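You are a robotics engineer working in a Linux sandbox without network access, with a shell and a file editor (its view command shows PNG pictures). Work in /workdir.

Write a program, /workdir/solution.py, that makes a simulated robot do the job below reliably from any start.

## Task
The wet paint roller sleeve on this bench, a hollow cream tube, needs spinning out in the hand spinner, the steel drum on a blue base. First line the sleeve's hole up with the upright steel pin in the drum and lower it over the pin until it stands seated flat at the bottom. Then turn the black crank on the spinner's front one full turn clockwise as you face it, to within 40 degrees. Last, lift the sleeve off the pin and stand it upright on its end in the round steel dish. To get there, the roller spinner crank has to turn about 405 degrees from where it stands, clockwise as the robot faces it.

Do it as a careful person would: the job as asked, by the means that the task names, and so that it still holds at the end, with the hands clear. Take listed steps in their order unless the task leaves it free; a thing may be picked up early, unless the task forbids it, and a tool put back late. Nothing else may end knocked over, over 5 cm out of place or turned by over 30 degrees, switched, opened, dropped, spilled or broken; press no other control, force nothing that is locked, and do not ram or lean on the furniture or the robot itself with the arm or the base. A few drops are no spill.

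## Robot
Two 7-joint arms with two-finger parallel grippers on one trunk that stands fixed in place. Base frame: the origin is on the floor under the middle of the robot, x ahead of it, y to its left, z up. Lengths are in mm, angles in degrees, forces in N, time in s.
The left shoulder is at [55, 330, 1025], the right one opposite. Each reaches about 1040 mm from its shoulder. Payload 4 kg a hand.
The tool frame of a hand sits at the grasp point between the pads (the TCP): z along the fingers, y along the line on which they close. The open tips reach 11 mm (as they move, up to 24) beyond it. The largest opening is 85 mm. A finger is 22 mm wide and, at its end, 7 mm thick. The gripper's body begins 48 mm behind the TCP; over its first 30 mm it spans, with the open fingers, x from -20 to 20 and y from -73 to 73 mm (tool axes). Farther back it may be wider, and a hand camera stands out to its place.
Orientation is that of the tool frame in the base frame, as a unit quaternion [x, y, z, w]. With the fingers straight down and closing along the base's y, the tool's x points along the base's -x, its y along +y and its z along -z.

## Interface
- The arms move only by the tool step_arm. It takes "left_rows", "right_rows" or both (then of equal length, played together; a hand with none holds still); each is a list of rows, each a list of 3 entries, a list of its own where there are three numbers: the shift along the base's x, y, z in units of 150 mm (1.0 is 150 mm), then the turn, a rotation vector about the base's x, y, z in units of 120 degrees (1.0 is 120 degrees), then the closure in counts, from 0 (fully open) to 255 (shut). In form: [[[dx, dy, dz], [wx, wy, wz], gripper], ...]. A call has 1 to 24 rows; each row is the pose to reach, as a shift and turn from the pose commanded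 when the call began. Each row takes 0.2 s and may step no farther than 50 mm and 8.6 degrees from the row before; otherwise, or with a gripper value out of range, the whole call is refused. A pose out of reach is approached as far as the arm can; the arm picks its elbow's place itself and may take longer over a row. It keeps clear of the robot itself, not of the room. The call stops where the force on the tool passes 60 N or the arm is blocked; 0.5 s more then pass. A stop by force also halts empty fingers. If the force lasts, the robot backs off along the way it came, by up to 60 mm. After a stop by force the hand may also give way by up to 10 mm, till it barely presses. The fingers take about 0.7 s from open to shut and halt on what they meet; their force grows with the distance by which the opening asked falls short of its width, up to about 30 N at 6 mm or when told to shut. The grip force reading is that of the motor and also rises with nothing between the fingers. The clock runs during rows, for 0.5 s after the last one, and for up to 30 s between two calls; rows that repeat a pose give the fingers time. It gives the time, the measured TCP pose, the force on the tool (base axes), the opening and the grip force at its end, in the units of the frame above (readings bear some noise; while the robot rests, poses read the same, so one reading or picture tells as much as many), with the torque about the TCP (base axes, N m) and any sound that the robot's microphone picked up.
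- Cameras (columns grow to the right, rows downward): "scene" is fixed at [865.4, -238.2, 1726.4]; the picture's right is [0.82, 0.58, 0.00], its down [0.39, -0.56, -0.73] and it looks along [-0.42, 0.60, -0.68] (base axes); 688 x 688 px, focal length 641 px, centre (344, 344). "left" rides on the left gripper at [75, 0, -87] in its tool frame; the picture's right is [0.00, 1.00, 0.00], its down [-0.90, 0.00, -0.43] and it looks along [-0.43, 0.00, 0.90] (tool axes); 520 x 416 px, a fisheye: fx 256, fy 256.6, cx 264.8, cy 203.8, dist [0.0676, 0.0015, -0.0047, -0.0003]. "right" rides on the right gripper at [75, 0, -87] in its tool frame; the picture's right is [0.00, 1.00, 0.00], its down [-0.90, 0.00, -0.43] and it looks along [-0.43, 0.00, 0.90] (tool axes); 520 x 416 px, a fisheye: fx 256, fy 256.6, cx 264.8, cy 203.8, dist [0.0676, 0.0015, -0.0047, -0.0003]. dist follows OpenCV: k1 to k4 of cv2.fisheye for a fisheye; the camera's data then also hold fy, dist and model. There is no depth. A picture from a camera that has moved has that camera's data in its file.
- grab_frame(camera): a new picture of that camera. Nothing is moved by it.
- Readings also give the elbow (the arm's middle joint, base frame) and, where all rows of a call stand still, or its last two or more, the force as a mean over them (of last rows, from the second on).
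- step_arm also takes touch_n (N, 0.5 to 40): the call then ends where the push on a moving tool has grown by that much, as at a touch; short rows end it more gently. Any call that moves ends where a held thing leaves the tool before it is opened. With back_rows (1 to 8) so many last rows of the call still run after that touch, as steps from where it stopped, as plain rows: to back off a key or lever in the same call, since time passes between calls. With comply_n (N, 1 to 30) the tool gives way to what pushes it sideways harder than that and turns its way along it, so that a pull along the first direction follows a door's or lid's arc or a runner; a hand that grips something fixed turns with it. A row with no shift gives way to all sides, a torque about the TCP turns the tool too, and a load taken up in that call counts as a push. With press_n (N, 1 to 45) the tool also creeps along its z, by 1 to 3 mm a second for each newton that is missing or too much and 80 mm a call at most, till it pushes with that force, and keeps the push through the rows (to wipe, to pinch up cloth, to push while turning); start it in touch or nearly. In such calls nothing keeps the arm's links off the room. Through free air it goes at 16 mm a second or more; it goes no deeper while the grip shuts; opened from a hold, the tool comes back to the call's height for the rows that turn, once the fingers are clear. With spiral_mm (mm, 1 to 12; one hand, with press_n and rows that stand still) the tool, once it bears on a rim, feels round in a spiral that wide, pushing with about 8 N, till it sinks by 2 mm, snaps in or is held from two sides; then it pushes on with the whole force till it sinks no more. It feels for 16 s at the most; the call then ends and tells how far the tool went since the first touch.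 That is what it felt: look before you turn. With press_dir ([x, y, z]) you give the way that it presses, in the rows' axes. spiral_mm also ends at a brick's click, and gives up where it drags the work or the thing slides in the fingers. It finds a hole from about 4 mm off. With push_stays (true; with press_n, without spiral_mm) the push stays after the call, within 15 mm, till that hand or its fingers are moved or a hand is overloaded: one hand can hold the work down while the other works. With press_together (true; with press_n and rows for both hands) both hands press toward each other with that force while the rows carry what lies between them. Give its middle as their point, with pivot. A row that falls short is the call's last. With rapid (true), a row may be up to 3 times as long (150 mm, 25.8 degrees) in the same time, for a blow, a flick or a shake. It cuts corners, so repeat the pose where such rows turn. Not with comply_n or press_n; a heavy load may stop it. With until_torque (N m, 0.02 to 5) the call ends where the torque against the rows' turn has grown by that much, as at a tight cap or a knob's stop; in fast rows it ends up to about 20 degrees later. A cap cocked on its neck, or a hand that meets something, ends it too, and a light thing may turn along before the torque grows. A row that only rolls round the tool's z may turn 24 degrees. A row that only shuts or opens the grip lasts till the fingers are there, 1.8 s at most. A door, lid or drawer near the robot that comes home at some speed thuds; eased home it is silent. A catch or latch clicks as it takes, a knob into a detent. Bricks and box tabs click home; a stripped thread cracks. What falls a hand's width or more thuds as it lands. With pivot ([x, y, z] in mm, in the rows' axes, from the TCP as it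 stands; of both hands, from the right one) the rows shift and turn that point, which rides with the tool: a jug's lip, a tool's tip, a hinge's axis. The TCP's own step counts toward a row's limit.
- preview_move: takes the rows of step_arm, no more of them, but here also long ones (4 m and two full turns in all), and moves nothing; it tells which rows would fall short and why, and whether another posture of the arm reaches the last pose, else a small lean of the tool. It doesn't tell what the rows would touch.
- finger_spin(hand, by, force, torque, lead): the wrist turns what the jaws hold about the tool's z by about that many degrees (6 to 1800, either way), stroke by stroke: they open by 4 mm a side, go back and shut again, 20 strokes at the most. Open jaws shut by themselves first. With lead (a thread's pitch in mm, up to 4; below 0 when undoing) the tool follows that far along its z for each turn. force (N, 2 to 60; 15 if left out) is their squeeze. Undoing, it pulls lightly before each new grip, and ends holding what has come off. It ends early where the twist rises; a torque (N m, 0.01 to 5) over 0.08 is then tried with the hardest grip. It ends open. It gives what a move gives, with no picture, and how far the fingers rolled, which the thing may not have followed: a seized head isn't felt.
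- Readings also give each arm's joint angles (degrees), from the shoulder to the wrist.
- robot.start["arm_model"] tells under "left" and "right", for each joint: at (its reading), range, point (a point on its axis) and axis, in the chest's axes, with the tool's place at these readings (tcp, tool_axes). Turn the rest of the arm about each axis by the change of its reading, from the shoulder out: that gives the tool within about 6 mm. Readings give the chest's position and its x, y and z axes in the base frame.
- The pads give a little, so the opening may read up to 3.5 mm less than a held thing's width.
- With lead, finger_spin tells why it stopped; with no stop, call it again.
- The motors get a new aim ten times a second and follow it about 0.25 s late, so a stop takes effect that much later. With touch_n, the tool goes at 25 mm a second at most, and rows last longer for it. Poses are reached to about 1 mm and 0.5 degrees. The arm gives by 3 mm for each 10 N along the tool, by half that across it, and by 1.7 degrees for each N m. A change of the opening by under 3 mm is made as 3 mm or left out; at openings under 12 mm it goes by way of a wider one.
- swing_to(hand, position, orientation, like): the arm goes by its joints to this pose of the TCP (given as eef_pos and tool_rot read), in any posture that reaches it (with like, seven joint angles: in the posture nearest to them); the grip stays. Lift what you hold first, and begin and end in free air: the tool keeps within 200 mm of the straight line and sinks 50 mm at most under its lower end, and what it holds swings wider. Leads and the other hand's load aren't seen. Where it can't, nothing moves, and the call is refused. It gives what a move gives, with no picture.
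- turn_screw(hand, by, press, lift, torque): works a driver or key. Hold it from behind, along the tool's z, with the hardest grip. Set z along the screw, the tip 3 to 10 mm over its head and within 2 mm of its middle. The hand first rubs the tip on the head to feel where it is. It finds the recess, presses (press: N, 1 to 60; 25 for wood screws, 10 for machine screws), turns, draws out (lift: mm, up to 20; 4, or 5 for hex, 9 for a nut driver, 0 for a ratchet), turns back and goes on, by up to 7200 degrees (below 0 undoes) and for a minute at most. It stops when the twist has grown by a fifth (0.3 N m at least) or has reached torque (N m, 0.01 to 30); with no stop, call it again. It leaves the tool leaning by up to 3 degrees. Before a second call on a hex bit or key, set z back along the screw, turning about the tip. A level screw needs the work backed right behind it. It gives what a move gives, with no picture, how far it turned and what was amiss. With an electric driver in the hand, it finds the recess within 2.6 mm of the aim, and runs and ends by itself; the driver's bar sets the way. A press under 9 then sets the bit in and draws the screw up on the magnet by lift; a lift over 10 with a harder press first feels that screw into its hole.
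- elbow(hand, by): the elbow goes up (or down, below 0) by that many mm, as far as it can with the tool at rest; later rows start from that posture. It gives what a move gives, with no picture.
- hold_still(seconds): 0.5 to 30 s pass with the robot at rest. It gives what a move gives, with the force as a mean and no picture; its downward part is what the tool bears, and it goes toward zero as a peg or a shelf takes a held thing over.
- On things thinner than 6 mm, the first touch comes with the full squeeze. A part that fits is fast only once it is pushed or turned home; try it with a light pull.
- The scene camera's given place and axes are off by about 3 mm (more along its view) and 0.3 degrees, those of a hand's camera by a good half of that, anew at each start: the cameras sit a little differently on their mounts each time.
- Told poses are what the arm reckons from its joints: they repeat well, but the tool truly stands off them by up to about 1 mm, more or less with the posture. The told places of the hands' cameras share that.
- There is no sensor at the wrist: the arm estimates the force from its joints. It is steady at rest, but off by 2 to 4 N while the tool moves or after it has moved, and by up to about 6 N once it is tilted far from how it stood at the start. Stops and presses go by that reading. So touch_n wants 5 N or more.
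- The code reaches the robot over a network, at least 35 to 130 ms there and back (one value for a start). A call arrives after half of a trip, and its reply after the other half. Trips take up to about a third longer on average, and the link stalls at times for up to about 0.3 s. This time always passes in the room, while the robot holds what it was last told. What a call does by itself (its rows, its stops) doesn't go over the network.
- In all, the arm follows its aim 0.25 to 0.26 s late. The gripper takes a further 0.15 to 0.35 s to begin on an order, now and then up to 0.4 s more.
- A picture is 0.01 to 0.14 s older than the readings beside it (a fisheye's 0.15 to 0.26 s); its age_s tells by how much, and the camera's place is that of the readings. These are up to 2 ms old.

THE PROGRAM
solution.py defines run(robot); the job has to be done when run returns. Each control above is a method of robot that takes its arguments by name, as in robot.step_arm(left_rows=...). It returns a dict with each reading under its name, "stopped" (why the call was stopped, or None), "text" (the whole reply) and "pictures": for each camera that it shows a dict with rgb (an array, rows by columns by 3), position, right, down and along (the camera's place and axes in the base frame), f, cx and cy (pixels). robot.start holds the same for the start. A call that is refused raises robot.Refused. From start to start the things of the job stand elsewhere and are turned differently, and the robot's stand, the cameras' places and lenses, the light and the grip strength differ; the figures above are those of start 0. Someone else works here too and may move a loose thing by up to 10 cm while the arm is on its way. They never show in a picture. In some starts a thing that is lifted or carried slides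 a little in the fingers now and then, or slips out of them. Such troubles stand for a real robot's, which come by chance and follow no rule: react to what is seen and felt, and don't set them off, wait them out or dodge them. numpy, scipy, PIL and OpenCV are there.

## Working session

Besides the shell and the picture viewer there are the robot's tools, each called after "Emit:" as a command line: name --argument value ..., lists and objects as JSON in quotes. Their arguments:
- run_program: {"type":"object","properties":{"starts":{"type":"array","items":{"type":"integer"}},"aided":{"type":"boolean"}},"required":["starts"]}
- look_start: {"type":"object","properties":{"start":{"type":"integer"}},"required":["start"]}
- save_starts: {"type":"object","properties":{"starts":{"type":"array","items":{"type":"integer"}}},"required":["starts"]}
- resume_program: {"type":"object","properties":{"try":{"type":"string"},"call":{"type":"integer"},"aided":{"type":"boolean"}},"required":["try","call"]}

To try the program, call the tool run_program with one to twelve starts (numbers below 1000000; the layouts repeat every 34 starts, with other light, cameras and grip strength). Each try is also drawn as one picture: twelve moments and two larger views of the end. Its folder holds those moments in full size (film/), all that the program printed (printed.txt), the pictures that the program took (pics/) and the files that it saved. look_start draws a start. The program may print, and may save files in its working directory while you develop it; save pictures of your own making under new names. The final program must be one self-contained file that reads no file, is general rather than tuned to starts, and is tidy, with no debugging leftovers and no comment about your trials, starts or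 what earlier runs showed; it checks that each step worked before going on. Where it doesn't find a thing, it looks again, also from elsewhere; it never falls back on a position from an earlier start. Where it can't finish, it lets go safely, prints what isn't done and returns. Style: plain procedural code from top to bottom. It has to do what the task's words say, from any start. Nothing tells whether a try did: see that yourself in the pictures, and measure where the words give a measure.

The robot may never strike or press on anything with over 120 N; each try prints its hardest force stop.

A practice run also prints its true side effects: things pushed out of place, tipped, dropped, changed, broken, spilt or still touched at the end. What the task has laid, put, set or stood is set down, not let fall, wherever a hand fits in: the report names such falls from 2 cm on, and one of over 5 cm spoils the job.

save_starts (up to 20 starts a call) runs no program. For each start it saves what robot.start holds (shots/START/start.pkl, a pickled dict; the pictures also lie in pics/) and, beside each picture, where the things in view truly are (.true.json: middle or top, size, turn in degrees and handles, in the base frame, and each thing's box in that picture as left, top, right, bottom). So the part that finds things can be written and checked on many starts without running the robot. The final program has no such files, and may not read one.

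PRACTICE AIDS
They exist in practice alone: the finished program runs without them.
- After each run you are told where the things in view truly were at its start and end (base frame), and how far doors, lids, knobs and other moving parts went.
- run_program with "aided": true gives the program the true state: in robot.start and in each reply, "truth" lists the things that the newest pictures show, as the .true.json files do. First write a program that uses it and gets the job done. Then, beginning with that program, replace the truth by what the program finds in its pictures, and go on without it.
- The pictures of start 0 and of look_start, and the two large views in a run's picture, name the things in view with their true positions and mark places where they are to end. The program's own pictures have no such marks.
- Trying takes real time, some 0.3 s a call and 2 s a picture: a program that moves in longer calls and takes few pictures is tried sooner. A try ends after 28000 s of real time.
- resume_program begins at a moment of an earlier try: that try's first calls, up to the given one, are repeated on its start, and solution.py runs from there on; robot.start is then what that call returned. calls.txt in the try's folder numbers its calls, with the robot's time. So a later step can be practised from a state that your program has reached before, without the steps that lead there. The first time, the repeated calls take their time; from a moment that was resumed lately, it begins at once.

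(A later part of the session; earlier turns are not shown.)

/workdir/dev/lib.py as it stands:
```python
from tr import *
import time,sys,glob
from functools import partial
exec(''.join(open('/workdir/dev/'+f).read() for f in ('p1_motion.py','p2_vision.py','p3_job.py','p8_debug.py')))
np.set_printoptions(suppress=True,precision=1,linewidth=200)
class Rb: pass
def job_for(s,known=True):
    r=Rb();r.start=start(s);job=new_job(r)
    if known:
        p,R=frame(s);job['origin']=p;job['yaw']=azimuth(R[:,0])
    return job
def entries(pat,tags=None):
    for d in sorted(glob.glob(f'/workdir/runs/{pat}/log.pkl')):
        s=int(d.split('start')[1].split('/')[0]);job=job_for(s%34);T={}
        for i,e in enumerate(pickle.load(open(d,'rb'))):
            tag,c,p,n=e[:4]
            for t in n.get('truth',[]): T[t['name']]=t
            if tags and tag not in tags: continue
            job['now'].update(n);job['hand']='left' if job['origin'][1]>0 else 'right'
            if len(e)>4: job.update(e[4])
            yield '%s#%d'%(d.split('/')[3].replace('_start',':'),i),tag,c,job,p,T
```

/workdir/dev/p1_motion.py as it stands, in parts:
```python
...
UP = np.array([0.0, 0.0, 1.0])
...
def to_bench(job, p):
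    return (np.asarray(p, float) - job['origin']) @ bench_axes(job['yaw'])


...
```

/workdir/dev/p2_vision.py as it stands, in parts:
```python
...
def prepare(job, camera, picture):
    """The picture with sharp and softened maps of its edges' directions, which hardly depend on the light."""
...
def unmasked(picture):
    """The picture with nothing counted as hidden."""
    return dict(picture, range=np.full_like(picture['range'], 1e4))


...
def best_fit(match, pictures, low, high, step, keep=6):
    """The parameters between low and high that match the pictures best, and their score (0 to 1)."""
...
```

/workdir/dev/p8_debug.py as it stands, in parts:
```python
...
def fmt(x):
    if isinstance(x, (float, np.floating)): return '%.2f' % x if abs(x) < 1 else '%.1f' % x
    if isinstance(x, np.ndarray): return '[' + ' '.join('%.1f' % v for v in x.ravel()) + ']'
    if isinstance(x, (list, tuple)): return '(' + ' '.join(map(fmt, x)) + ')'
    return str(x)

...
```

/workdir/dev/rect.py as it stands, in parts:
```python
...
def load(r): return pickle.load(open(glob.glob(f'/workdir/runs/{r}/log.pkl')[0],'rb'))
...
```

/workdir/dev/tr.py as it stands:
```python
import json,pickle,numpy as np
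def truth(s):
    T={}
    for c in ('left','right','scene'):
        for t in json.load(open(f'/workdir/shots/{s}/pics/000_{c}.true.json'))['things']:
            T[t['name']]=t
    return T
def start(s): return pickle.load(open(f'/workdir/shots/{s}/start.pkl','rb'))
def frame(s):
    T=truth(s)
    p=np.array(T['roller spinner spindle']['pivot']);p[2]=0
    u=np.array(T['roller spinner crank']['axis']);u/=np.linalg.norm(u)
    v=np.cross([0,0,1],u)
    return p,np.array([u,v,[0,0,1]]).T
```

Emit:
run_program --starts '[102,103,104,105,106,107,108,109,110,111,112,113]'

```text
start 102: the program ran to its end; ended at 140 s after 98 calls; force stops 0; side effects: none; picture: runs/031_start102/film.png
truly, at the start (base frame, mm): wet roller sleeve middle [740.0, 606.0, 970.0], turned 162.0 degrees; roller spinner spindle floor top [663.0, 295.0, 1002.0], turned -45.0 degrees; roller spinner crank middle [572.0, 171.0, 999.0], turned to -45.0 degrees (shut 0.0, open 360.0); steel parts dish middle [420.0, 396.0, 901.0], turned 129.0 degrees; paint shaker timer dial middle [303.0, 479.0, 1160.0], turned to 0.0 degrees (shut 0.0, open 240.0); paint shaker stop button middle [328.0, 469.0, 1070.0], slid to -0.0 (shut 0.0, open 4.0); paint shaker start button middle [292.0, 504.0, 1070.0], slid to -0.0 (shut 0.0, open 4.0); barn red paint can middle [175.0, 486.0, 941.0], turned -45.0 degrees; paint shaker door middle [162.0, 631.0, 1131.0], turned to 0.0 degrees (shut 0.0, open 110.0); roller spinner spindle middle [663.0, 295.0, 1039.0], turned to -180.0 degrees (shut 0.0, open 360.0); paint shaker handle middle [312.0, 732.0, 1341.0], turned to 0.0 degrees (shut 0.0, open 1440.0); sky blue paint can middle [84.0, 578.0, 941.0], turned -45.0 degrees
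truly, at the end (base frame, mm): wet roller sleeve middle [426.0, 395.0, 984.0], turned -54.0 degrees; roller spinner spindle floor top [663.0, 295.0, 1002.0], turned -45.0 degrees; roller spinner crank middle [579.0, 164.0, 979.0], turned to 352.7 degrees (shut 0.0, open 360.0); steel parts dish middle [420.0, 396.0, 901.0], turned 129.0 degrees; paint shaker timer dial middle [303.0, 479.0, 1160.0], turned to 0.0 degrees (shut 0.0, open 240.0); paint shaker stop button middle [328.0, 469.0, 1070.0], slid to -0.0 (shut 0.0, open 4.0); roller spinner spindle middle [663.0, 295.0, 1039.0], turned to 1410.7 degrees (shut 0.0, open 360.0); paint shaker door middle [162.0, 631.0, 1131.0], turned to 0.0 degrees (shut 0.0, open 110.0); paint shaker handle middle [312.0, 732.0, 1341.0], turned to 0.0 degrees (shut 0.0, open 1440.0); barn red paint can middle [175.0, 486.0, 941.0], turned -45.0 degrees; paint shaker cradle middle [285.0, 759.0, 1084.0], slid to -0.0 (shut -12.0, open 12.0)
truly, parts that move: roller spinner crank turns from 0 (shut) to 360 (open) degrees: -45 at the start, -45 to 352.7 on the way, 352.7 at the end; paint shaker timer dial turns from 0 (shut) to 240 (open) degrees: 0 at the start, 0 to 0 on the way, 0 at the end; paint shaker stop button slides from 0 (shut) to 4 (open) mm: -0 at the start, -0 to -0 on the way, -0 at the end; paint shaker start button slides from 0 (shut) to 4 (open) mm: -0 at the start, -0 to -0 on the way, -0 at the end; paint shaker door turns from 0 (shut) to 110 (open) degrees: 0 at the start, 0 to 0 on the way, 0 at the end; roller spinner spindle turns from 0 (shut) to 360 (open) degrees: -180 at the start, -180 to 1410.7 on the way, 1410.7 at the end; paint shaker handle turns from 0 (shut) to 1440 (open) degrees: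 0 at the start, 0 to 0 on the way, 0 at the end; paint shaker cradle slides from -12 (shut) to 12 (open) mm: -0 at the start, -0 to -0 on the way, -0 at the end
Done.

start 103: the program ran to its end; ended at 207 s after 146 calls; force stops 0; side effects: none; picture: runs/031_start103/film.png
truly, at the start (base frame, mm): wet roller sleeve middle [654.0, -369.0, 970.0], turned -25.0 degrees; roller spinner spindle floor top [437.0, -522.0, 1002.0], turned -135.0 degrees; roller spinner crank middle [313.0, -431.0, 999.0], turned to -45.0 degrees (shut 0.0, open 360.0); steel parts dish middle [539.0, -155.0, 901.0], turned 40.0 degrees; paint shaker timer dial middle [621.0, -161.0, 1160.0], turned to 0.0 degrees (shut 0.0, open 240.0); roller spinner spindle middle [437.0, -522.0, 1039.0], turned to -180.0 degrees (shut 0.0, open 360.0); paint shaker start button middle [646.0, -151.0, 1070.0], slid to -0.0 (shut 0.0, open 4.0); barn red paint can middle [628.0, -34.0, 941.0], turned -135.0 degrees; paint shaker door middle [773.0, -20.0, 1131.0], turned to 0.0 degrees (shut 0.0, open 110.0); sky blue paint can middle [720.0, 58.0, 941.0], turned -135.0 degrees
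truly, at the end (base frame, mm): wet roller sleeve middle [541.0, -155.0, 984.0], turned 99.0 degrees; roller spinner spindle floor top [437.0, -522.0, 1002.0], turned -135.0 degrees; roller spinner crank middle [306.0, -438.0, 977.0], turned to 356.0 degrees (shut 0.0, open 360.0); steel parts dish middle [539.0, -155.0, 901.0], turned 40.0 degrees; paint shaker timer dial middle [621.0, -161.0, 1160.0], turned to 0.0 degrees (shut 0.0, open 240.0); paint shaker stop button middle [610.0, -186.0, 1070.0], slid to -0.0 (shut 0.0, open 4.0); paint shaker start button middle [646.0, -151.0, 1070.0], slid to -0.0 (shut 0.0, open 4.0); paint shaker door middle [773.0, -20.0, 1131.0], turned to 0.0 degrees (shut 0.0, open 110.0); barn red paint can middle [628.0, -34.0, 941.0], turned -135.0 degrees; paint shaker clamp plate middle [900.0, -143.0, 1177.0], slid to 0.0 (shut 0.0, open 50.0); paint shaker cradle middle [900.0, -143.0, 1084.0], slid to -0.0 (shut -12.0, open 12.0); sky blue paint can middle [720.0, 58.0, 941.0], turned -135.0 degrees; roller spinner spindle middle [437.0, -522.0, 1039.0], turned to 1424.1 degrees (shut 0.0, open 360.0)
truly, parts that move: roller spinner crank turns from 0 (shut) to 360 (open) degrees: -45 at the start, -45 to 356 on the way, 356 at the end; paint shaker timer dial turns from 0 (shut) to 240 (open) degrees: 0 at the start, 0 to 0 on the way, 0 at the end; roller spinner spindle turns from 0 (shut) to 360 (open) degrees: -180 at the start, -180 to 1424.1 on the way, 1424.1 at the end; paint shaker start button slides from 0 (shut) to 4 (open) mm: -0 at the start, -0 to -0 on the way, -0 at the end; paint shaker door turns from 0 (shut) to 110 (open) degrees: 0 at the start, 0 to 0 on the way, 0 at the end; paint shaker cradle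 slides from -12 (shut) to 12 (open) mm: -0 at the start, -0 to -0 on the way, -0 at the end; paint shaker stop button slides from 0 (shut) to 4 (open) mm: -0 at the start, -0 to -0 on the way, -0 at the end; paint shaker handle turns from 0 (shut) to 1440 (open) degrees: 0 at the start, 0 to 0 on the way, 0 at the end
Done.

start 104: the program ran to its end; ended at 155 s after 100 calls; force stops 0; side effects: none; picture: runs/031_start104/film.png
truly, at the start (base frame, mm): wet roller sleeve middle [7.0, 752.0, 970.0], turned -109.0 degrees; roller spinner spindle floor top [260.0, 678.0, 1002.0], turned 0.0 degrees; roller spinner crank middle [284.0, 526.0, 999.0], turned to -45.0 degrees (shut 0.0, open 360.0); steel parts dish middle [66.0, 545.0, 901.0], turned 5.0 degrees; paint shaker timer dial middle [-125.0, 553.0, 1160.0], turned to 0.0 degrees (shut 0.0, open 240.0); roller spinner spindle middle [260.0, 678.0, 1039.0], turned to -180.0 degrees (shut 0.0, open 360.0); scrubbing brush middle [117.0, 899.0, 922.0], turned 0.0 degrees; paint shaker handle middle [-297.0, 738.0, 1341.0], turned to 0.0 degrees (shut 0.0, open 1440.0); paint shaker door middle [-332.0, 561.0, 1131.0], turned to 0.0 degrees (shut 0.0, open 110.0); paint shaker cord middle [-64.0, 1009.0, 948.0]; barn red paint can middle [-220.0, 468.0, 941.0], turned 0.0 degrees
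truly, at the end (base frame, mm): wet roller sleeve middle [64.0, 548.0, 984.0], turned 37.0 degrees; roller spinner spindle floor top [260.0, 678.0, 1002.0], turned 0.0 degrees; roller spinner crank middle [293.0, 526.0, 979.0], turned to 353.5 degrees (shut 0.0, open 360.0); steel parts dish middle [66.0, 545.0, 901.0], turned 5.0 degrees; paint shaker timer dial middle [-125.0, 553.0, 1160.0], turned to 0.0 degrees (shut 0.0, open 240.0); paint shaker stop button middle [-100.0, 563.0, 1070.0], slid to -0.0 (shut 0.0, open 4.0); paint shaker start button middle [-150.0, 563.0, 1070.0], slid to -0.0 (shut 0.0, open 4.0); roller spinner spindle middle [260.0, 678.0, 1039.0], turned to 1414.2 degrees (shut 0.0, open 360.0); paint shaker door middle [-332.0, 561.0, 1131.0], turned to 0.0 degrees (shut 0.0, open 110.0); barn red paint can middle [-220.0, 468.0, 941.0], turned 0.0 degrees; paint shaker handle middle [-297.0, 738.0, 1341.0], turned to 0.0 degrees (shut 0.0, open 1440.0)
truly, parts that move: roller spinner crank turns from 0 (shut) to 360 (open) degrees: -45 at the start, -45 to 353.5 on the way, 353.5 at the end; paint shaker timer dial turns from 0 (shut) to 240 (open) degrees: 0 at the start, 0 to 0 on the way, 0 at the end; roller spinner spindle turns from 0 (shut) to 360 (open) degrees: -180 at the start, -180 to 1414.2 on the way, 1414.2 at the end; paint shaker handle turns from 0 (shut) to 1440 (open) degrees: 0 at the start, 0 to 0 on the way, 0 at the end; paint shaker door turns from 0 (shut) to 110 (open) degrees: 0 at the start, 0 to 0 on the way, 0 at the end; paint shaker stop button slides from 0 (shut) to 4 (open) mm: -0 at the start, -0 to -0 on the way, -0 at the end; paint shaker start button slides from 0 (shut) to 4 (open) mm: -0 at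 the start, -0 to -0 on the way, -0 at the end
Done.

start 105: the program ran to its end; ended at 148 s after 98 calls; force stops 0; side effects: none; picture: runs/031_start105/film.png
truly, at the start (base frame, mm): wet roller sleeve middle [676.0, -404.0, 970.0], turned -154.0 degrees; roller spinner spindle floor top [437.0, -522.0, 1002.0], turned -135.0 degrees; roller spinner crank middle [313.0, -431.0, 999.0], turned to -45.0 degrees (shut 0.0, open 360.0); steel parts dish middle [474.0, -217.0, 901.0], turned 129.0 degrees; roller spinner spindle middle [437.0, -522.0, 1039.0], turned to -180.0 degrees (shut 0.0, open 360.0); paint shaker timer dial middle [621.0, -161.0, 1160.0], turned to 0.0 degrees (shut 0.0, open 240.0); paint shaker stop button middle [610.0, -186.0, 1070.0], slid to -0.0 (shut 0.0, open 4.0); paint shaker start button middle [646.0, -151.0, 1070.0], slid to -0.0 (shut 0.0, open 4.0); barn red paint can middle [628.0, -34.0, 941.0], turned -135.0 degrees; paint shaker door middle [773.0, -21.0, 1131.0], turned to 0.0 degrees (shut 0.0, open 110.0)
truly, at the end (base frame, mm): wet roller sleeve middle [477.0, -218.0, 984.0], turned 46.0 degrees; roller spinner spindle floor top [437.0, -522.0, 1002.0], turned -135.0 degrees; roller spinner crank middle [306.0, -438.0, 980.0], turned to 352.1 degrees (shut 0.0, open 360.0); steel parts dish middle [474.0, -217.0, 901.0], turned 129.0 degrees; paint shaker timer dial middle [621.0, -161.0, 1160.0], turned to 0.0 degrees (shut 0.0, open 240.0); paint shaker stop button middle [610.0, -186.0, 1070.0], slid to -0.0 (shut 0.0, open 4.0); paint shaker start button middle [646.0, -151.0, 1070.0], slid to -0.0 (shut 0.0, open 4.0); roller spinner spindle middle [437.0, -522.0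, 1039.0], turned to 1408.5 degrees (shut 0.0, open 360.0); paint shaker door middle [773.0, -21.0, 1131.0], turned to 0.0 degrees (shut 0.0, open 110.0); barn red paint can middle [628.0, -34.0, 941.0], turned -135.0 degrees; paint shaker handle middle [873.0, -171.0, 1341.0], turned to 0.0 degrees (shut 0.0, open 1440.0)
truly, parts that move: roller spinner crank turns from 0 (shut) to 360 (open) degrees: -45 at the start, -45 to 352.9 on the way, 352.1 at the end; roller spinner spindle turns from 0 (shut) to 360 (open) degrees: -180 at the start, -180 to 1411.4 on the way, 1408.5 at the end; paint shaker timer dial turns from 0 (shut) to 240 (open) degrees: 0 at the start, 0 to 0 on the way, 0 at the end; paint shaker stop button slides from 0 (shut) to 4 (open) mm: -0 at the start, -0 to -0 on the way, -0 at the end; paint shaker start button slides from 0 (shut) to 4 (open) mm: -0 at the start, -0 to -0 on the way, -0 at the end; paint shaker door turns from 0 (shut) to 110 (open) degrees: 0 at the start, 0 to 0 on the way, 0 at the end; paint shaker cradle slides from -12 (shut) to 12 (open) mm: -0 at the start, -0 to -0 on the way, -0 at the end; paint shaker handle turns from 0 (shut) to 1440 (open) degrees: 0 at the start, 0 to 0 on the way, 0 at the end
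Done.

start 106: the program ran to its end; ended at 143 s after 94 calls; force stops 0; side effects: none; picture: runs/031_start106/film.png
truly, at the start (base frame, mm): wet roller sleeve middle [835.0, -121.0, 970.0], turned 37.0 degrees; roller spinner spindle floor top [678.0, -310.0, 1002.0], turned -90.0 degrees; roller spinner crank middle [526.0, -334.0, 999.0], turned to -45.0 degrees (shut 0.0, open 360.0); steel parts dish middle [503.0, -110.0, 901.0], turned -110.0 degrees; paint shaker door middle [561.0, 282.0, 1131.0], turned to 0.0 degrees (shut 0.0, open 110.0); sky blue paint can middle [468.0, 300.0, 941.0], turned -90.0 degrees; white base cup middle [498.0, 570.0, 925.0], turned 0.0 degrees; paint shaker clamp plate middle [738.0, 285.0, 1177.0], slid to 0.0 (shut 0.0, open 50.0); barn red paint can middle [468.0, 170.0, 941.0], turned -90.0 degrees; measuring cup middle [478.0, 690.0, 920.0], turned 0.0 degrees; roller spinner spindle middle [678.0, -310.0, 1039.0], turned to -180.0 degrees (shut 0.0, open 360.0); paint shaker cradle middle [738.0, 285.0, 1084.0], slid to -0.0 (shut -12.0, open 12.0); paint shaker timer dial middle [553.0, 75.0, 1160.0], turned to 0.0 degrees (shut 0.0, open 240.0); paint shaker start button middle [563.0, 100.0, 1070.0], slid to -0.0 (shut 0.0, open 4.0); paint shaker handle middle [738.0, 247.0, 1341.0], turned to 0.0 degrees (shut 0.0, open 1440.0)
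truly, at the end (base frame, mm): wet roller sleeve middle [503.0, -113.0, 984.0], turned 146.0 degrees; roller spinner spindle floor top [678.0, -310.0, 1002.0], turned -90.0 degrees; roller spinner crank middle [526.0, -343.0, 980.0], turned to 351.7 degrees (shut 0.0, open 360.0); steel parts dish middle [503.0, -110.0, 901.0], turned -110.0 degrees; paint shaker timer dial middle [553.0, 75.0, 1160.0], turned to 0.0 degrees (shut 0.0, open 240.0); paint shaker stop button middle [563.0, 50.0, 1070.0], slid to -0.0 (shut 0.0, open 4.0); paint shaker door middle [561.0, 282.0, 1131.0], turned to 0.0 degrees (shut 0.0, open 110.0); paint shaker start button middle [563.0, 100.0, 1070.0], slid to -0.0 (shut 0.0, open 4.0); sky blue paint can middle [468.0, 300.0, 941.0], turned -90.0 degrees; roller spinner spindle middle [678.0, -310.0, 1039.0], turned to 1406.7 degrees (shut 0.0, open 360.0); white base cup middle [498.0, 570.0, 925.0], turned 0.0 degrees; paint shaker clamp plate middle [738.0, 285.0, 1177.0], slid to 0.0 (shut 0.0, open 50.0); barn red paint can middle [468.0, 170.0, 941.0], turned -90.0 degrees; measuring cup middle [478.0, 690.0, 920.0], turned 0.0 degrees; paint shaker cradle middle [738.0, 285.0, 1084.0], slid to -0.0 (shut -12.0, open 12.0); paint shaker handle middle [738.0, 247.0, 1341.0], turned to 0.0 degrees (shut 0.0, open 1440.0)
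truly, parts that move: roller spinner crank turns from 0 (shut) to 360 (open) degrees: -45 at the start, -45 to 351.7 on the way, 351.7 at the end; paint shaker door turns from 0 (shut) to 110 (open) degrees: 0 at the start, 0 to 0 on the way, 0 at the end; paint shaker clamp plate slides from 0 (shut) to 50 (open) mm: 0 at the start, 0 to 0 on the way, 0 at the end; roller spinner spindle turns from 0 (shut) to 360 (open) degrees: -180 at the start, -180 to 1406.7 on the way, 1406.7 at the end; paint shaker cradle slides from -12 (shut) to 12 (open) mm: -0 at the start, -0 to -0 on the way, -0 at the end; paint shaker timer dial turns from 0 (shut) to 240 (open) degrees: 0 at the start, 0 to 0 on the way, 0 at the end; paint shaker start button slides from 0 (shut) to 4 (open) mm: -0 at the start, -0 to -0 on the way, -0 at the end; paint shaker handle turns from 0 (shut) to 1440 (open) degrees: 0 at the start, 0 to 0 on the way, 0 at the end
Done.

start 107: the program ran to its end; ended at 170 s after 101 calls; force stops 0; side effects: none; picture: runs/031_start107/film.png
truly, at the start (base frame, mm): wet roller sleeve middle [455.0, -511.0, 970.0], turned 45.0 degrees; roller spinner spindle floor top [331.0, -699.0, 1002.0], turned -135.0 degrees; roller spinner crank middle [207.0, -608.0, 999.0], turned to -45.0 degrees (shut 0.0, open 360.0); steel parts dish middle [311.0, -419.0, 901.0], turned 127.0 degrees; paint shaker timer dial middle [515.0, -338.0, 1160.0], turned to 0.0 degrees (shut 0.0, open 240.0); paint shaker stop button middle [504.0, -363.0, 1070.0], slid to -0.0 (shut 0.0, open 4.0); paint shaker start button middle [540.0, -328.0, 1070.0], slid to -0.0 (shut 0.0, open 4.0); roller spinner spindle middle [331.0, -699.0, 1039.0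], turned to -180.0 degrees (shut 0.0, open 360.0); paint shaker door middle [667.0, -197.0, 1131.0], turned to 0.0 degrees (shut 0.0, open 110.0); barn red paint can middle [522.0, -211.0, 941.0], turned -135.0 degrees; sky blue paint can middle [614.0, -119.0, 941.0], turned -135.0 degrees
truly, at the end (base frame, mm): wet roller sleeve middle [312.0, -420.0, 984.0], turned -127.0 degrees; roller spinner spindle floor top [331.0, -699.0, 1002.0], turned -135.0 degrees; roller spinner crank middle [200.0, -614.0, 980.0], turned to 352.0 degrees (shut 0.0, open 360.0); steel parts dish middle [311.0, -419.0, 901.0], turned 127.0 degrees; paint shaker timer dial middle [515.0, -338.0, 1160.0], turned to 0.0 degrees (shut 0.0, open 240.0); paint shaker stop button middle [504.0, -363.0, 1070.0], slid to -0.0 (shut 0.0, open 4.0); paint shaker start button middle [540.0, -328.0, 1070.0], slid to -0.0 (shut 0.0, open 4.0); roller spinner spindle middle [331.0, -699.0, 1039.0], turned to 1408.0 degrees (shut 0.0, open 360.0); barn red paint can middle [522.0, -211.0, 941.0], turned -135.0 degrees; paint shaker door middle [667.0, -197.0, 1131.0], turned to 0.0 degrees (shut 0.0, open 110.0)
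truly, parts that move: roller spinner crank turns from 0 (shut) to 360 (open) degrees: -45 at the start, -45 to 352.3 on the way, 352 at the end; paint shaker timer dial turns from 0 (shut) to 240 (open) degrees: 0 at the start, 0 to 0 on the way, 0 at the end; paint shaker stop button slides from 0 (shut) to 4 (open) mm: -0 at the start, -0 to -0 on the way, -0 at the end; paint shaker start button slides from 0 (shut) to 4 (open) mm: -0 at the start, -0 to -0 on the way, -0 at the end; roller spinner spindle turns from 0 (shut) to 360 (open) degrees: -180 at the start, -180 to 1409.1 on the way, 1408 at the end; paint shaker door turns from 0 (shut) to 110 (open) degrees: 0 at the start, 0 to 0 on the way, 0 at the end; paint shaker cradle slides from -12 (shut) to 12 (open) mm: -0 at the start, -0 to -0 on the way, -0 at the end; paint shaker clamp plate slides from 0 (shut) to 50 (open) mm: 0 at the start, 0 to 0 on the way, 0 at the end
Done.

start 108: the program ran to its end; ended at 174 s after 118 calls; force stops 0; side effects: none; picture: runs/031_start108/film.png
truly, at the start (base frame, mm): wet roller sleeve middle [557.0, -739.0, 970.0], turned -78.0 degrees; roller spinner spindle floor top [331.0, -698.0, 1002.0], turned -135.0 degrees; roller spinner crank middle [207.0, -608.0, 999.0], turned to -45.0 degrees (shut 0.0, open 360.0); steel parts dish middle [374.0, -388.0, 901.0], turned -2.0 degrees; roller spinner spindle middle [331.0, -698.0, 1039.0], turned to -180.0 degrees (shut 0.0, open 360.0); paint shaker timer dial middle [515.0, -338.0, 1160.0], turned to 0.0 degrees (shut 0.0, open 240.0); paint shaker door middle [667.0, -197.0, 1131.0], turned to 0.0 degrees (shut 0.0, open 110.0); barn red paint can middle [522.0,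 -211.0, 941.0], turned -135.0 degrees; paint shaker start button middle [540.0, -327.0, 1070.0], slid to -0.0 (shut 0.0, open 4.0); sky blue paint can middle [614.0, -119.0, 941.0], turned -135.0 degrees; paint shaker stop button middle [504.0, -363.0, 1070.0], slid to -0.0 (shut 0.0, open 4.0)
truly, at the end (base frame, mm): wet roller sleeve middle [374.0, -389.0, 984.0], turned 54.0 degrees; roller spinner spindle floor top [331.0, -698.0, 1002.0], turned -135.0 degrees; roller spinner crank middle [200.0, -614.0, 980.0], turned to 351.1 degrees (shut 0.0, open 360.0); steel parts dish middle [374.0, -388.0, 901.0], turned -2.0 degrees; paint shaker timer dial middle [515.0, -338.0, 1160.0], turned to 0.0 degrees (shut 0.0, open 240.0); paint shaker stop button middle [504.0, -363.0, 1070.0], slid to -0.0 (shut 0.0, open 4.0); paint shaker start button middle [540.0, -327.0, 1070.0], slid to -0.0 (shut 0.0, open 4.0); paint shaker door middle [667.0, -197.0, 1131.0], turned to 0.0 degrees (shut 0.0, open 110.0); roller spinner spindle middle [331.0, -698.0, 1039.0], turned to 1404.4 degrees (shut 0.0, open 360.0); barn red paint can middle [522.0, -211.0, 941.0], turned -135.0 degrees; paint shaker handle middle [767.0, -347.0, 1341.0], turned to 0.0 degrees (shut 0.0, open 1440.0); paint shaker clamp plate middle [794.0, -320.0, 1177.0], slid to 0.0 (shut 0.0, open 50.0); paint shaker cradle middle [794.0, -320.0, 1084.0], slid to -0.0 (shut -12.0, open 12.0)
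truly, parts that move: roller spinner crank turns from 0 (shut) to 360 (open) degrees: -45 at the start, -45 to 351.4 on the way, 351.1 at the end; roller spinner spindle turns from 0 (shut) to 360 (open) degrees: -180 at the start, -180 to 1405.5 on the way, 1404.4 at the end; paint shaker timer dial turns from 0 (shut) to 240 (open) degrees: 0 at the start, 0 to 0 on the way, 0 at the end; paint shaker door turns from 0 (shut) to 110 (open) degrees: 0 at the start, 0 to 0 on the way, 0 at the end; paint shaker start button slides from 0 (shut) to 4 (open) mm: -0 at the start, -0 to -0 on the way, -0 at the end; paint shaker stop button slides from 0 (shut) to 4 (open) mm: -0 at the start, -0 to -0 on the way, -0 at the end; paint shaker handle turns from 0 (shut) to 1440 (open) degrees: 0 at the start, 0 to 0 on the way, 0 at the end; paint shaker cradle slides from -12 (shut) to 12 (open) mm: -0 at the start, -0 to -0 on the way, -0 at the end
Done.

start 109: the program ran to its end; ended at 155 s after 103 calls; force stops 0; side effects: none; picture: runs/031_start109/film.png
truly, at the start (base frame, mm): wet roller sleeve middle [553.0, -790.0, 970.0], turned -111.0 degrees; roller spinner spindle floor top [296.0, -663.0, 1002.0], turned -135.0 degrees; roller spinner crank middle [171.0, -572.0, 999.0], turned to -45.0 degrees (shut 0.0, open 360.0); steel parts dish middle [365.0, -344.0, 901.0], turned -45.0 degrees; roller spinner spindle middle [296.0, -663.0, 1039.0], turned to -180.0 degrees (shut 0.0, open 360.0); paint shaker timer dial middle [480.0, -302.0, 1160.0], turned to 0.0 degrees (shut 0.0, open 240.0); paint shaker door middle [631.0, -162.0, 1131.0], turned to 0.0 degrees (shut 0.0, open 110.0); paint shaker start button middle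 [504.0, -292.0, 1070.0], slid to -0.0 (shut 0.0, open 4.0); barn red paint can middle [487.0, -175.0, 941.0], turned -135.0 degrees; paint shaker stop button middle [469.0, -327.0, 1070.0], slid to -0.0 (shut 0.0, open 4.0); sky blue paint can middle [578.0, -83.0, 941.0], turned -135.0 degrees
truly, at the end (base frame, mm): wet roller sleeve middle [364.0, -345.0, 984.0], turned -8.0 degrees; roller spinner crank middle [165.0, -579.0, 980.0], turned to 351.3 degrees (shut 0.0, open 360.0); steel parts dish middle [365.0, -344.0, 901.0], turned -45.0 degrees; paint shaker timer dial middle [480.0, -302.0, 1160.0], turned to 0.0 degrees (shut 0.0, open 240.0); paint shaker stop button middle [469.0, -327.0, 1070.0], slid to -0.0 (shut 0.0, open 4.0); paint shaker start button middle [504.0, -292.0, 1070.0], slid to -0.0 (shut 0.0, open 4.0); paint shaker door middle [631.0, -162.0, 1131.0], turned to 0.0 degrees (shut 0.0, open 110.0); barn red paint can middle [487.0, -175.0, 941.0], turned -135.0 degrees; roller spinner spindle middle [296.0, -663.0, 1039.0], turned to 1405.1 degrees (shut 0.0, open 360.0); paint shaker handle middle [732.0, -312.0, 1341.0], turned to 0.0 degrees (shut 0.0, open 1440.0); paint shaker clamp plate middle [759.0, -285.0, 1177.0], slid to 0.0 (shut 0.0, open 50.0); paint shaker cradle middle [759.0, -285.0, 1084.0], slid to -0.0 (shut -12.0, open 12.0); sky blue paint can middle [578.0, -83.0, 941.0], turned -135.0 degrees
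truly, parts that move: roller spinner crank turns from 0 (shut) to 360 (open) degrees: -45 at the start, -45 to 351.9 on the way, 351.3 at the end; roller spinner spindle turns from 0 (shut) to 360 (open) degrees: -180 at the start, -180 to 1407.6 on the way, 1405.1 at the end; paint shaker timer dial turns from 0 (shut) to 240 (open) degrees: 0 at the start, 0 to 0 on the way, 0 at the end; paint shaker door turns from 0 (shut) to 110 (open) degrees: 0 at the start, 0 to 0 on the way, 0 at the end; paint shaker start button slides from 0 (shut) to 4 (open) mm: -0 at the start, -0 to -0 on the way, -0 at the end; paint shaker stop button slides from 0 (shut) to 4 (open) mm: -0 at the start, -0 to -0 on the way, -0 at the end; paint shaker handle turns from 0 (shut) to 1440 (open) degrees: 0 at the start, 0 to 0 on the way, 0 at the end; paint shaker cradle slides from -12 (shut) to 12 (open) mm: -0 at the start, -0 to -0 on the way, -0 at the end
Done.

start 110: the program ran to its end; ended at 151 s after 100 calls; force stops 0; side effects: none; picture: runs/031_start110/film.png
truly, at the start (base frame, mm): wet roller sleeve middle [463.0, 537.0, 970.0], turned 53.0 degrees; roller spinner spindle floor top [663.0, 366.0, 1002.0], turned -45.0 degrees; roller spinner crank middle [572.0, 242.0, 999.0], turned to -45.0 degrees (shut 0.0, open 360.0); steel parts dish middle [338.0, 437.0, 901.0], turned -28.0 degrees; paint shaker timer dial middle [303.0, 550.0, 1160.0], turned to 0.0 degrees (shut 0.0, open 240.0); paint shaker stop button middle [328.0, 540.0, 1070.0], slid to -0.0 (shut 0.0, open 4.0); paint shaker start button middle [292.0, 575.0, 1070.0], slid to -0.0 (shut 0.0, open 4.0); barn red paint can middle [175.0, 557.0, 941.0], turned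 -45.0 degrees; paint shaker door middle [162.0, 702.0, 1131.0], turned to 0.0 degrees (shut 0.0, open 110.0); roller spinner spindle middle [663.0, 366.0, 1039.0], turned to -180.0 degrees (shut 0.0, open 360.0)
truly, at the end (base frame, mm): wet roller sleeve middle [337.0, 439.0, 984.0], turned 158.0 degrees; roller spinner spindle floor top [663.0, 366.0, 1002.0], turned -45.0 degrees; roller spinner crank middle [579.0, 235.0, 980.0], turned to 351.5 degrees (shut 0.0, open 360.0); steel parts dish middle [338.0, 437.0, 901.0], turned -28.0 degrees; paint shaker timer dial middle [303.0, 550.0, 1160.0], turned to 0.0 degrees (shut 0.0, open 240.0); paint shaker stop button middle [328.0, 540.0, 1070.0], slid to -0.0 (shut 0.0, open 4.0); paint shaker start button middle [292.0, 575.0, 1070.0], slid to -0.0 (shut 0.0, open 4.0); paint shaker door middle [162.0, 702.0, 1131.0], turned to 0.0 degrees (shut 0.0, open 110.0); barn red paint can middle [175.0, 557.0, 941.0], turned -45.0 degrees; roller spinner spindle middle [663.0, 366.0, 1039.0], turned to 1406.1 degrees (shut 0.0, open 360.0); paint shaker cradle middle [285.0, 829.0, 1084.0], slid to -0.0 (shut -12.0, open 12.0); sky blue paint can middle [84.0, 649.0, 941.0], turned -45.0 degrees
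truly, parts that move: roller spinner crank turns from 0 (shut) to 360 (open) degrees: -45 at the start, -45 to 352.4 on the way, 351.5 at the end; paint shaker timer dial turns from 0 (shut) to 240 (open) degrees: 0 at the start, 0 to 0 on the way, 0 at the end; paint shaker stop button slides from 0 (shut) to 4 (open) mm: -0 at the start, -0 to -0 on the way, -0 at the end; paint shaker start button slides from 0 (shut) to 4 (open) mm: -0 at the start, -0 to -0 on the way, -0 at the end; paint shaker door turns from 0 (shut) to 110 (open) degrees: 0 at the start, 0 to 0 on the way, 0 at the end; roller spinner spindle turns from 0 (shut) to 360 (open) degrees: -180 at the start, -180 to 1409.5 on the way, 1406.1 at the end; paint shaker cradle slides from -12 (shut) to 12 (open) mm: -0 at the start, -0 to -0 on the way, -0 at the end
Done.

start 111: the program ran to its end; ended at 148 s after 98 calls; force stops 0; side effects: none; picture: runs/031_start111/film.png
truly, at the start (base frame, mm): wet roller sleeve middle [586.0, -2.0, 970.0], turned 65.0 degrees; roller spinner spindle floor top [678.0, -260.0, 1002.0], turned -90.0 degrees; roller spinner crank middle [526.0, -284.0, 999.0], turned to -45.0 degrees (shut 0.0, open 360.0); steel parts dish middle [459.0, -76.0, 901.0], turned 91.0 degrees; paint shaker timer dial middle [553.0, 125.0, 1160.0], turned to 0.0 degrees (shut 0.0, open 240.0); paint shaker stop button middle [563.0, 100.0, 1070.0], slid to -0.0 (shut 0.0, open 4.0); barn red paint can middle [468.0, 220.0, 941.0], turned -90.0 degrees; paint shaker door middle [561.0, 332.0, 1131.0], turned to 0.0 degrees (shut 0.0, open 110.0); roller spinner spindle middle [678.0, -260.0, 1039.0], turned to -180.0 degrees (shut 0.0, open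 360.0)
truly, at the end (base frame, mm): wet roller sleeve middle [463.0, -77.0, 984.0], turned -173.0 degrees; roller spinner spindle floor top [678.0, -260.0, 1002.0], turned -90.0 degrees; roller spinner crank middle [526.0, -293.0, 981.0], turned to 349.5 degrees (shut 0.0, open 360.0); steel parts dish middle [459.0, -76.0, 901.0], turned 91.0 degrees; paint shaker timer dial middle [553.0, 125.0, 1160.0], turned to 0.0 degrees (shut 0.0, open 240.0); paint shaker stop button middle [563.0, 100.0, 1070.0], slid to -0.0 (shut 0.0, open 4.0); paint shaker start button middle [563.0, 150.0, 1070.0], slid to -0.0 (shut 0.0, open 4.0); paint shaker door middle [561.0, 332.0, 1131.0], turned to 0.0 degrees (shut 0.0, open 110.0); barn red paint can middle [468.0, 220.0, 941.0], turned -90.0 degrees; roller spinner spindle middle [678.0, -260.0, 1039.0], turned to 1398.0 degrees (shut 0.0, open 360.0); sky blue paint can middle [468.0, 350.0, 941.0], turned -90.0 degrees
truly, parts that move: roller spinner crank turns from 0 (shut) to 360 (open) degrees: -45 at the start, -45.6 to 349.5 on the way, 349.5 at the end; paint shaker timer dial turns from 0 (shut) to 240 (open) degrees: 0 at the start, 0 to 0 on the way, 0 at the end; paint shaker stop button slides from 0 (shut) to 4 (open) mm: -0 at the start, -0 to -0 on the way, -0 at the end; paint shaker door turns from 0 (shut) to 110 (open) degrees: 0 at the start, 0 to 0 on the way, 0 at the end; roller spinner spindle turns from 0 (shut) to 360 (open) degrees: -180 at the start, -182.2 to 1398 on the way, 1398 at the end; paint shaker cradle slides from -12 (shut) to 12 (open) mm: -0 at the start, -0 to -0 on the way, -0 at the end; paint shaker start button slides from 0 (shut) to 4 (open) mm: -0 at the start,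 -0 to -0 on the way, -0 at the end
Done.

start 112: the program ran to its end; ended at 166 s after 99 calls; force stops 0; side effects: none; picture: runs/031_start112/film.png
truly, at the start (base frame, mm): wet roller sleeve middle [552.0, -604.0, 970.0], turned -119.0 degrees; roller spinner spindle floor top [296.0, -663.0, 1002.0], turned -135.0 degrees; roller spinner crank middle [171.0, -572.0, 999.0], turned to -45.0 degrees (shut 0.0, open 360.0); steel parts dish middle [347.0, -403.0, 901.0], turned 109.0 degrees; paint shaker timer dial middle [480.0, -302.0, 1160.0], turned to 0.0 degrees (shut 0.0, open 240.0); paint shaker stop button middle [469.0, -327.0, 1070.0], slid to -0.0 (shut 0.0, open 4.0); paint shaker start button middle [504.0, -292.0, 1070.0], slid to -0.0 (shut 0.0, open 4.0); roller spinner spindle middle [296.0, -663.0, 1039.0], turned to -180.0 degrees (shut 0.0, open 360.0); paint shaker door middle [631.0, -162.0, 1131.0], turned to 0.0 degrees (shut 0.0, open 110.0); barn red paint can middle [487.0, -175.0, 941.0], turned -135.0 degrees; sky blue paint can middle [578.0, -83.0, 941.0], turned -135.0 degrees; paint shaker handle middle [732.0, -312.0, 1341.0], turned to 0.0 degrees (shut 0.0, open 1440.0); paint shaker clamp plate middle [759.0, -285.0, 1177.0], slid to 0.0 (shut 0.0, open 50.0)
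truly, at the end (base frame, mm): wet roller sleeve middle [348.0, -403.0, 984.0], turned 65.0 degrees; roller spinner spindle floor top [296.0, -663.0, 1002.0], turned -135.0 degrees; roller spinner crank middle [165.0, -579.0, 980.0], turned to 351.5 degrees (shut 0.0, open 360.0); steel parts dish middle [347.0, -403.0, 901.0], turned 109.0 degrees; paint shaker timer dial middle [480.0, -302.0, 1160.0], turned to 0.0 degrees (shut 0.0, open 240.0); paint shaker stop button middle [469.0, -327.0, 1070.0], slid to -0.0 (shut 0.0, open 4.0); paint shaker start button middle [504.0, -292.0, 1070.0], slid to -0.0 (shut 0.0, open 4.0); roller spinner spindle middle [296.0, -663.0, 1039.0], turned to 1406.1 degrees (shut 0.0, open 360.0); paint shaker door middle [631.0, -162.0, 1131.0], turned to 0.0 degrees (shut 0.0, open 110.0); barn red paint can middle [487.0, -175.0, 941.0], turned -135.0 degrees; paint shaker handle middle [732.0, -312.0, 1341.0], turned to 0.0 degrees (shut 0.0, open 1440.0); paint shaker clamp plate middle [759.0, -285.0, 1177.0], slid to 0.0 (shut 0.0, open 50.0)
truly, parts that move: roller spinner crank turns from 0 (shut) to 360 (open) degrees: -45 at the start, -45.3 to 351.5 on the way, 351.5 at the end; paint shaker timer dial turns from 0 (shut) to 240 (open) degrees: 0 at the start, 0 to 0 on the way, 0 at the end; paint shaker stop button slides from 0 (shut) to 4 (open) mm: -0 at the start, -0 to -0 on the way, -0 at the end; paint shaker start button slides from 0 (shut) to 4 (open) mm: -0 at the start, -0 to -0 on the way, -0 at the end; roller spinner spindle turns from 0 (shut) to 360 (open) degrees: -180 at the start, -181 to 1406.1 on the way, 1406.1 at the end; paint shaker door turns from 0 (shut) to 110 (open) degrees: 0 at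 the start, 0 to 0 on the way, 0 at the end; paint shaker handle turns from 0 (shut) to 1440 (open) degrees: 0 at the start, 0 to 0 on the way, 0 at the end; paint shaker clamp plate slides from 0 (shut) to 50 (open) mm: 0 at the start, 0 to 0 on the way, 0 at the end
Done.

start 113: the program ran to its end; ended at 150 s after 100 calls; force stops 0; side effects: none; picture: runs/031_start113/film.png
truly, at the start (base frame, mm): wet roller sleeve middle [795.0, 1.0, 970.0], turned 14.0 degrees; roller spinner spindle floor top [678.0, -260.0, 1002.0], turned -90.0 degrees; roller spinner crank middle [526.0, -284.0, 999.0], turned to -45.0 degrees (shut 0.0, open 360.0); steel parts dish middle [487.0, -21.0, 901.0], turned -69.0 degrees; paint shaker door middle [561.0, 332.0, 1131.0], turned to 0.0 degrees (shut 0.0, open 110.0); sky blue paint can middle [468.0, 350.0, 941.0], turned -90.0 degrees; white base cup middle [498.0, 620.0, 925.0], turned 0.0 degrees; barn red paint can middle [468.0, 220.0, 941.0], turned -90.0 degrees; paint shaker clamp plate middle [738.0, 335.0, 1177.0], slid to 0.0 (shut 0.0, open 50.0); paint shaker timer dial middle [553.0, 125.0, 1160.0], turned to 0.0 degrees (shut 0.0, open 240.0); paint shaker start button middle [563.0, 150.0, 1070.0], slid to -0.0 (shut 0.0, open 4.0); paint shaker cradle middle [738.0, 335.0, 1084.0], slid to -0.0 (shut -12.0, open 12.0); measuring cup middle [478.0, 740.0, 920.0], turned 0.0 degrees; paint shaker handle middle [738.0, 297.0, 1341.0], turned to 0.0 degrees (shut 0.0, open 1440.0); paint shaker stop button middle [563.0, 100.0, 1070.0], slid to -0.0 (shut 0.0, open 4.0); roller spinner spindle middle [678.0, -260.0, 1039.0], turned to -180.0 degrees (shut 0.0, open 360.0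)
truly, at the end (base frame, mm): wet roller sleeve middle [489.0, -21.0, 984.0], turned 160.0 degrees; roller spinner spindle floor top [678.0, -260.0, 1002.0], turned -90.0 degrees; roller spinner crank middle [526.0, -293.0, 981.0], turned to 349.0 degrees (shut 0.0, open 360.0); steel parts dish middle [487.0, -21.0, 901.0], turned -69.0 degrees; paint shaker timer dial middle [553.0, 125.0, 1160.0], turned to 0.0 degrees (shut 0.0, open 240.0); paint shaker stop button middle [563.0, 100.0, 1070.0], slid to -0.0 (shut 0.0, open 4.0); paint shaker start button middle [563.0, 150.0, 1070.0], slid to -0.0 (shut 0.0, open 4.0); paint shaker door middle [561.0, 332.0, 1131.0], turned to 0.0 degrees (shut 0.0, open 110.0); sky blue paint can middle [468.0, 350.0, 941.0], turned -90.0 degrees; white base cup middle [498.0, 620.0, 925.0], turned 0.0 degrees; roller spinner spindle middle [678.0, -260.0, 1039.0], turned to 1396.0 degrees (shut 0.0, open 360.0); barn red paint can middle [468.0, 220.0, 941.0], turned -90.0 degrees; paint shaker cradle middle [738.0, 335.0, 1084.0], slid to -0.0 (shut -12.0, open 12.0); measuring cup middle [478.0, 740.0, 920.0], turned 0.0 degrees; paint shaker handle middle [738.0, 297.0, 1341.0], turned to 0.0 degrees (shut 0.0, open 1440.0)
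truly, parts that move: roller spinner crank turns from 0 (shut) to 360 (open) degrees: -45 at the start, -45 to 349.1 on the way, 349 at the end; paint shaker door turns from 0 (shut) to 110 (open) degrees: 0 at the start, 0 to 0 on the way, 0 at the end; paint shaker clamp plate slides from 0 (shut) to 50 (open) mm: 0 at the start, 0 to 0 on the way, 0 at the end; paint shaker timer dial turns from 0 (shut) to 240 (open) degrees: 0 at the start, 0 to 0 on the way, 0 at the end; paint shaker start button slides from 0 (shut) to 4 (open) mm: -0 at the start, -0 to -0 on the way, -0 at the end; paint shaker cradle slides from -12 (shut) to 12 (open) mm: -0 at the start, -0 to -0 on the way, -0 at the end; paint shaker handle turns from 0 (shut) to 1440 (open) degrees: 0 at the start, 0 to 0 on the way, 0 at the end; paint shaker stop button slides from 0 (shut) to 4 (open) mm: -0 at the start, -0 to -0 on the way, -0 at the end
Done.
```

View /workdir/runs/031_start103/film.png

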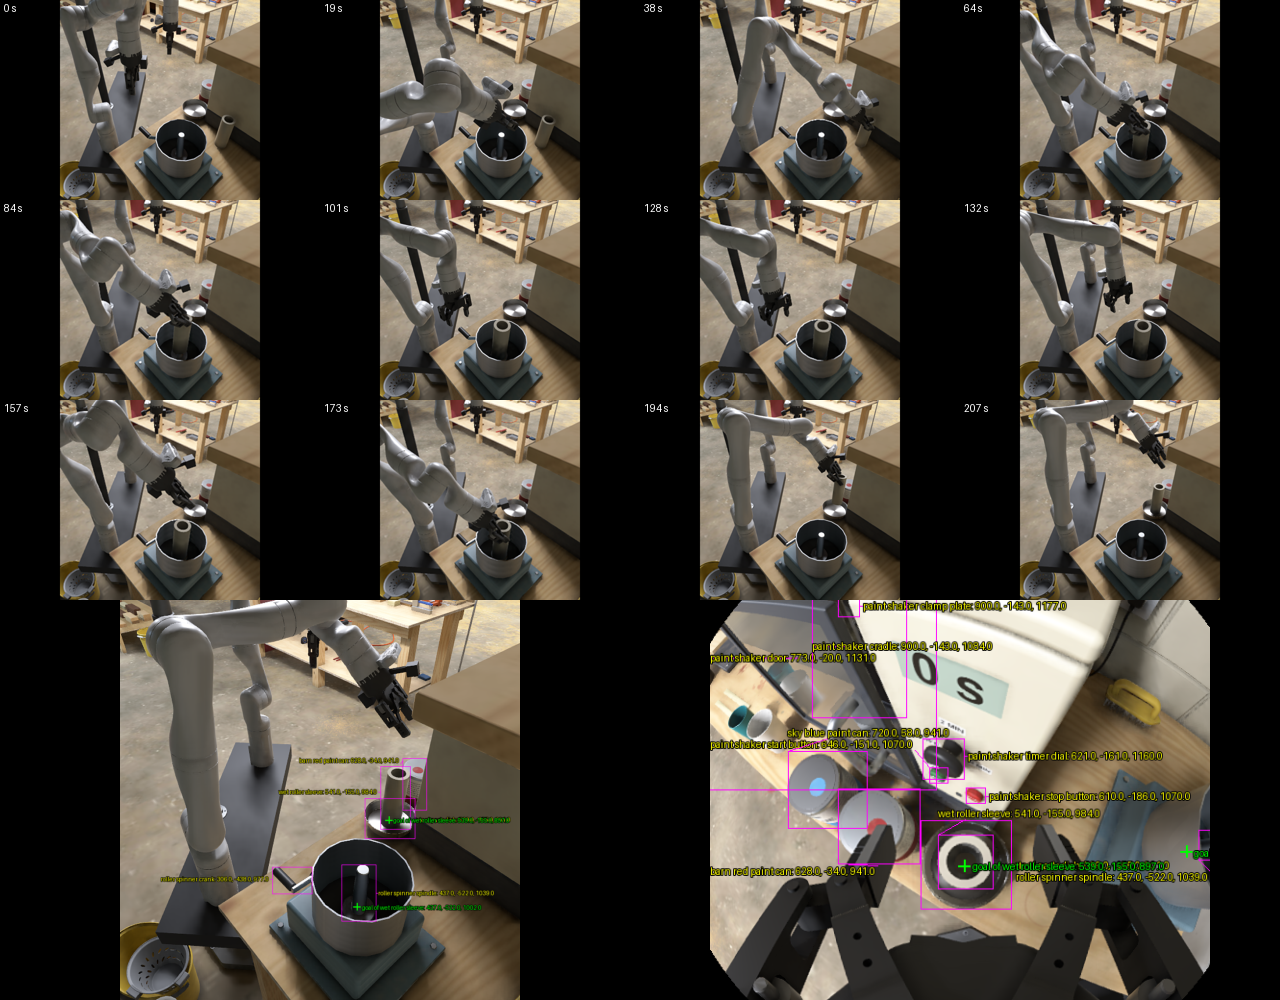

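```bash
cd /workdir/runs; for s in 102 103 108; do echo == $s; ls 031_start$s/pics | grep -v json | wc -l; awk '{c=$4; k=(c=="step_arm")?"s":(c=="swing_to")?"W":(c=="grab_frame")?"g":(c=="hold_still")?".":"?"; printf "%s",k} END{print ""}' 031_start$s/calls.txt; done; ls 031_start103/pics | head -8; ls 031_start103
```

```text
== 102
31
ssWWs.gs.g.gW.gss.gss...s.gs.gssss.gWWs.ggs.ggssssssss.ggs.gg.ggW.gss.gss...s.gs.gs.g.gs.gss.g.ggs
== 103
44
ssWs.gs.g.gW.gss.gss...s.gs.gs.gsssssssss.gss.gs.gs.gssss.gWWs.ggs.ggssssssss.ggs.gg.ggW.gss.gss...s.gs.gs.gg.ggW.gss.gss...s.gs.gs.g.gs.gss.g.ggs
== 108
37
ssWs.gs.g.gWW.gss.gss...s.gs.gs.gssss.gWWs.ggs.ggssssss.ggs.ggssssssss.ggs.gg.ggWW.gss.gss...s.gs.gs.gs.g.gs.gss.g.ggs
000_left.json
000_left.png
000_right.json
000_right.png
000_scene.json
000_scene.png
007_right.json
007_right.png
calls.txt
film
film.png
pics
printed.txt
solution.py
```

```bash
cd /workdir/dev; cat > t_seat.py <<'E'
from lib import *
import json,os,re
def pic(f):
    d=json.load(open(f[:-4]+'.json'));d={k:(np.array(v,float) if isinstance(v,list) else v) for k,v in d.items()}
    d['rgb']=cv2.imread(f)[:,:,::-1].copy();return d
for d in sorted(glob.glob('/workdir/runs/%s_start*'%sys.argv[1])):
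    s=int(d.split('start')[1]);job=job_for(s%34)
    calls=[l.split() for l in open(d+'/calls.txt')]
    seq=''.join({'step_arm':'s','swing_to':'W','grab_frame':'g','hold_still':'.'}.get(c[3],'?') for c in calls)
    out=[]
    for f in sorted(glob.glob(d+'/pics/*.png')):
        if 'scene' in f: continue
        p=pic(f);e=to_bench(job,p['position'])
        if np.linalg.norm(e[:2])<15 and 1345<e[2]<1370:
            P=unmasked(prepare(job,'x',p));t=job['origin']+1182*UP
            top,sc=best_fit(standing_match,[P],t-[16,16,30],t+[16,16,30],[2.5,2.5,7])
            if sc>0.4: out.append(fmt(to_bench(job,top)))
    print(s,'top on pin',*out,'| grips',len(re.findall(r'\.\.\.',seq)),'crank looks',len(re.findall(r's\.ggs\.gg',seq)))
E
python3 t_seat.py 031; python3 - <<'E'
import cv2,glob,numpy as np
def L(s,a,b): return [f for f in sorted(glob.glob(f'/workdir/runs/031_start{s}/pics/*right.png')) if a<=int(f.split('/')[-1][:3])<=b]
fs=L(103,30,46)[:3]+L(103,96,109)[:3]+L(108,46,60)[:3]
ims=[]
for f in fs:
    im=cv2.imread(f);cv2.putText(im,f[23:26]+' '+f.split('/')[-1],(5,20),0,0.6,(0,255,255),2);ims.append(cv2.resize(im,(416,333)))
while len(ims)%3: ims.append(ims[0]*0)
cv2.imwrite('/workdir/dev/v.jpg',np.vstack([np.hstack(ims[i:i+3]) for i in range(0,len(ims),3)]))
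E
```

```text
102 top on pin [-3.1 -1.0 1184.1] [-0.3 -1.9 1184.2] | grips 2 crank looks 2
103 top on pin [-0.1 1.1 1179.6] [2.4 1.6 1181.1] [1.2 1.2 1181.2] | grips 3 crank looks 2
104 top on pin [-2.4 -0.4 1186.4] [1.4 0.3 1186.6] | grips 2 crank looks 2
105 top on pin [-1.5 -1.9 1185.5] [0.8 0.3 1185.0] | grips 2 crank looks 2
106 top on pin [-1.4 0.9 1184.6] [1.1 -1.0 1184.5] | grips 2 crank looks 2
107 top on pin [-0.3 -0.2 1184.8] [0.5 -0.4 1183.4] | grips 2 crank looks 2
108 top on pin [-1.4 1.5 1182.4] [-1.4 -1.5 1182.1] | grips 2 crank looks 3
109 top on pin [-0.0 0.5 1185.6] [-0.4 -0.1 1184.6] | grips 2 crank looks 2
110 top on pin [-0.0 0.5 1183.0] [1.4 0.3 1182.2] | grips 2 crank looks 2
111 top on pin [0.3 0.9 1181.1] [2.1 1.5 1181.8] | grips 2 crank looks 2
112 top on pin [0.0 0.1 1183.9] [3.1 0.7 1183.8] | grips 2 crank looks 2
113 top on pin [0.2 -2.2 1186.7] | grips 2 crank looks 2
```

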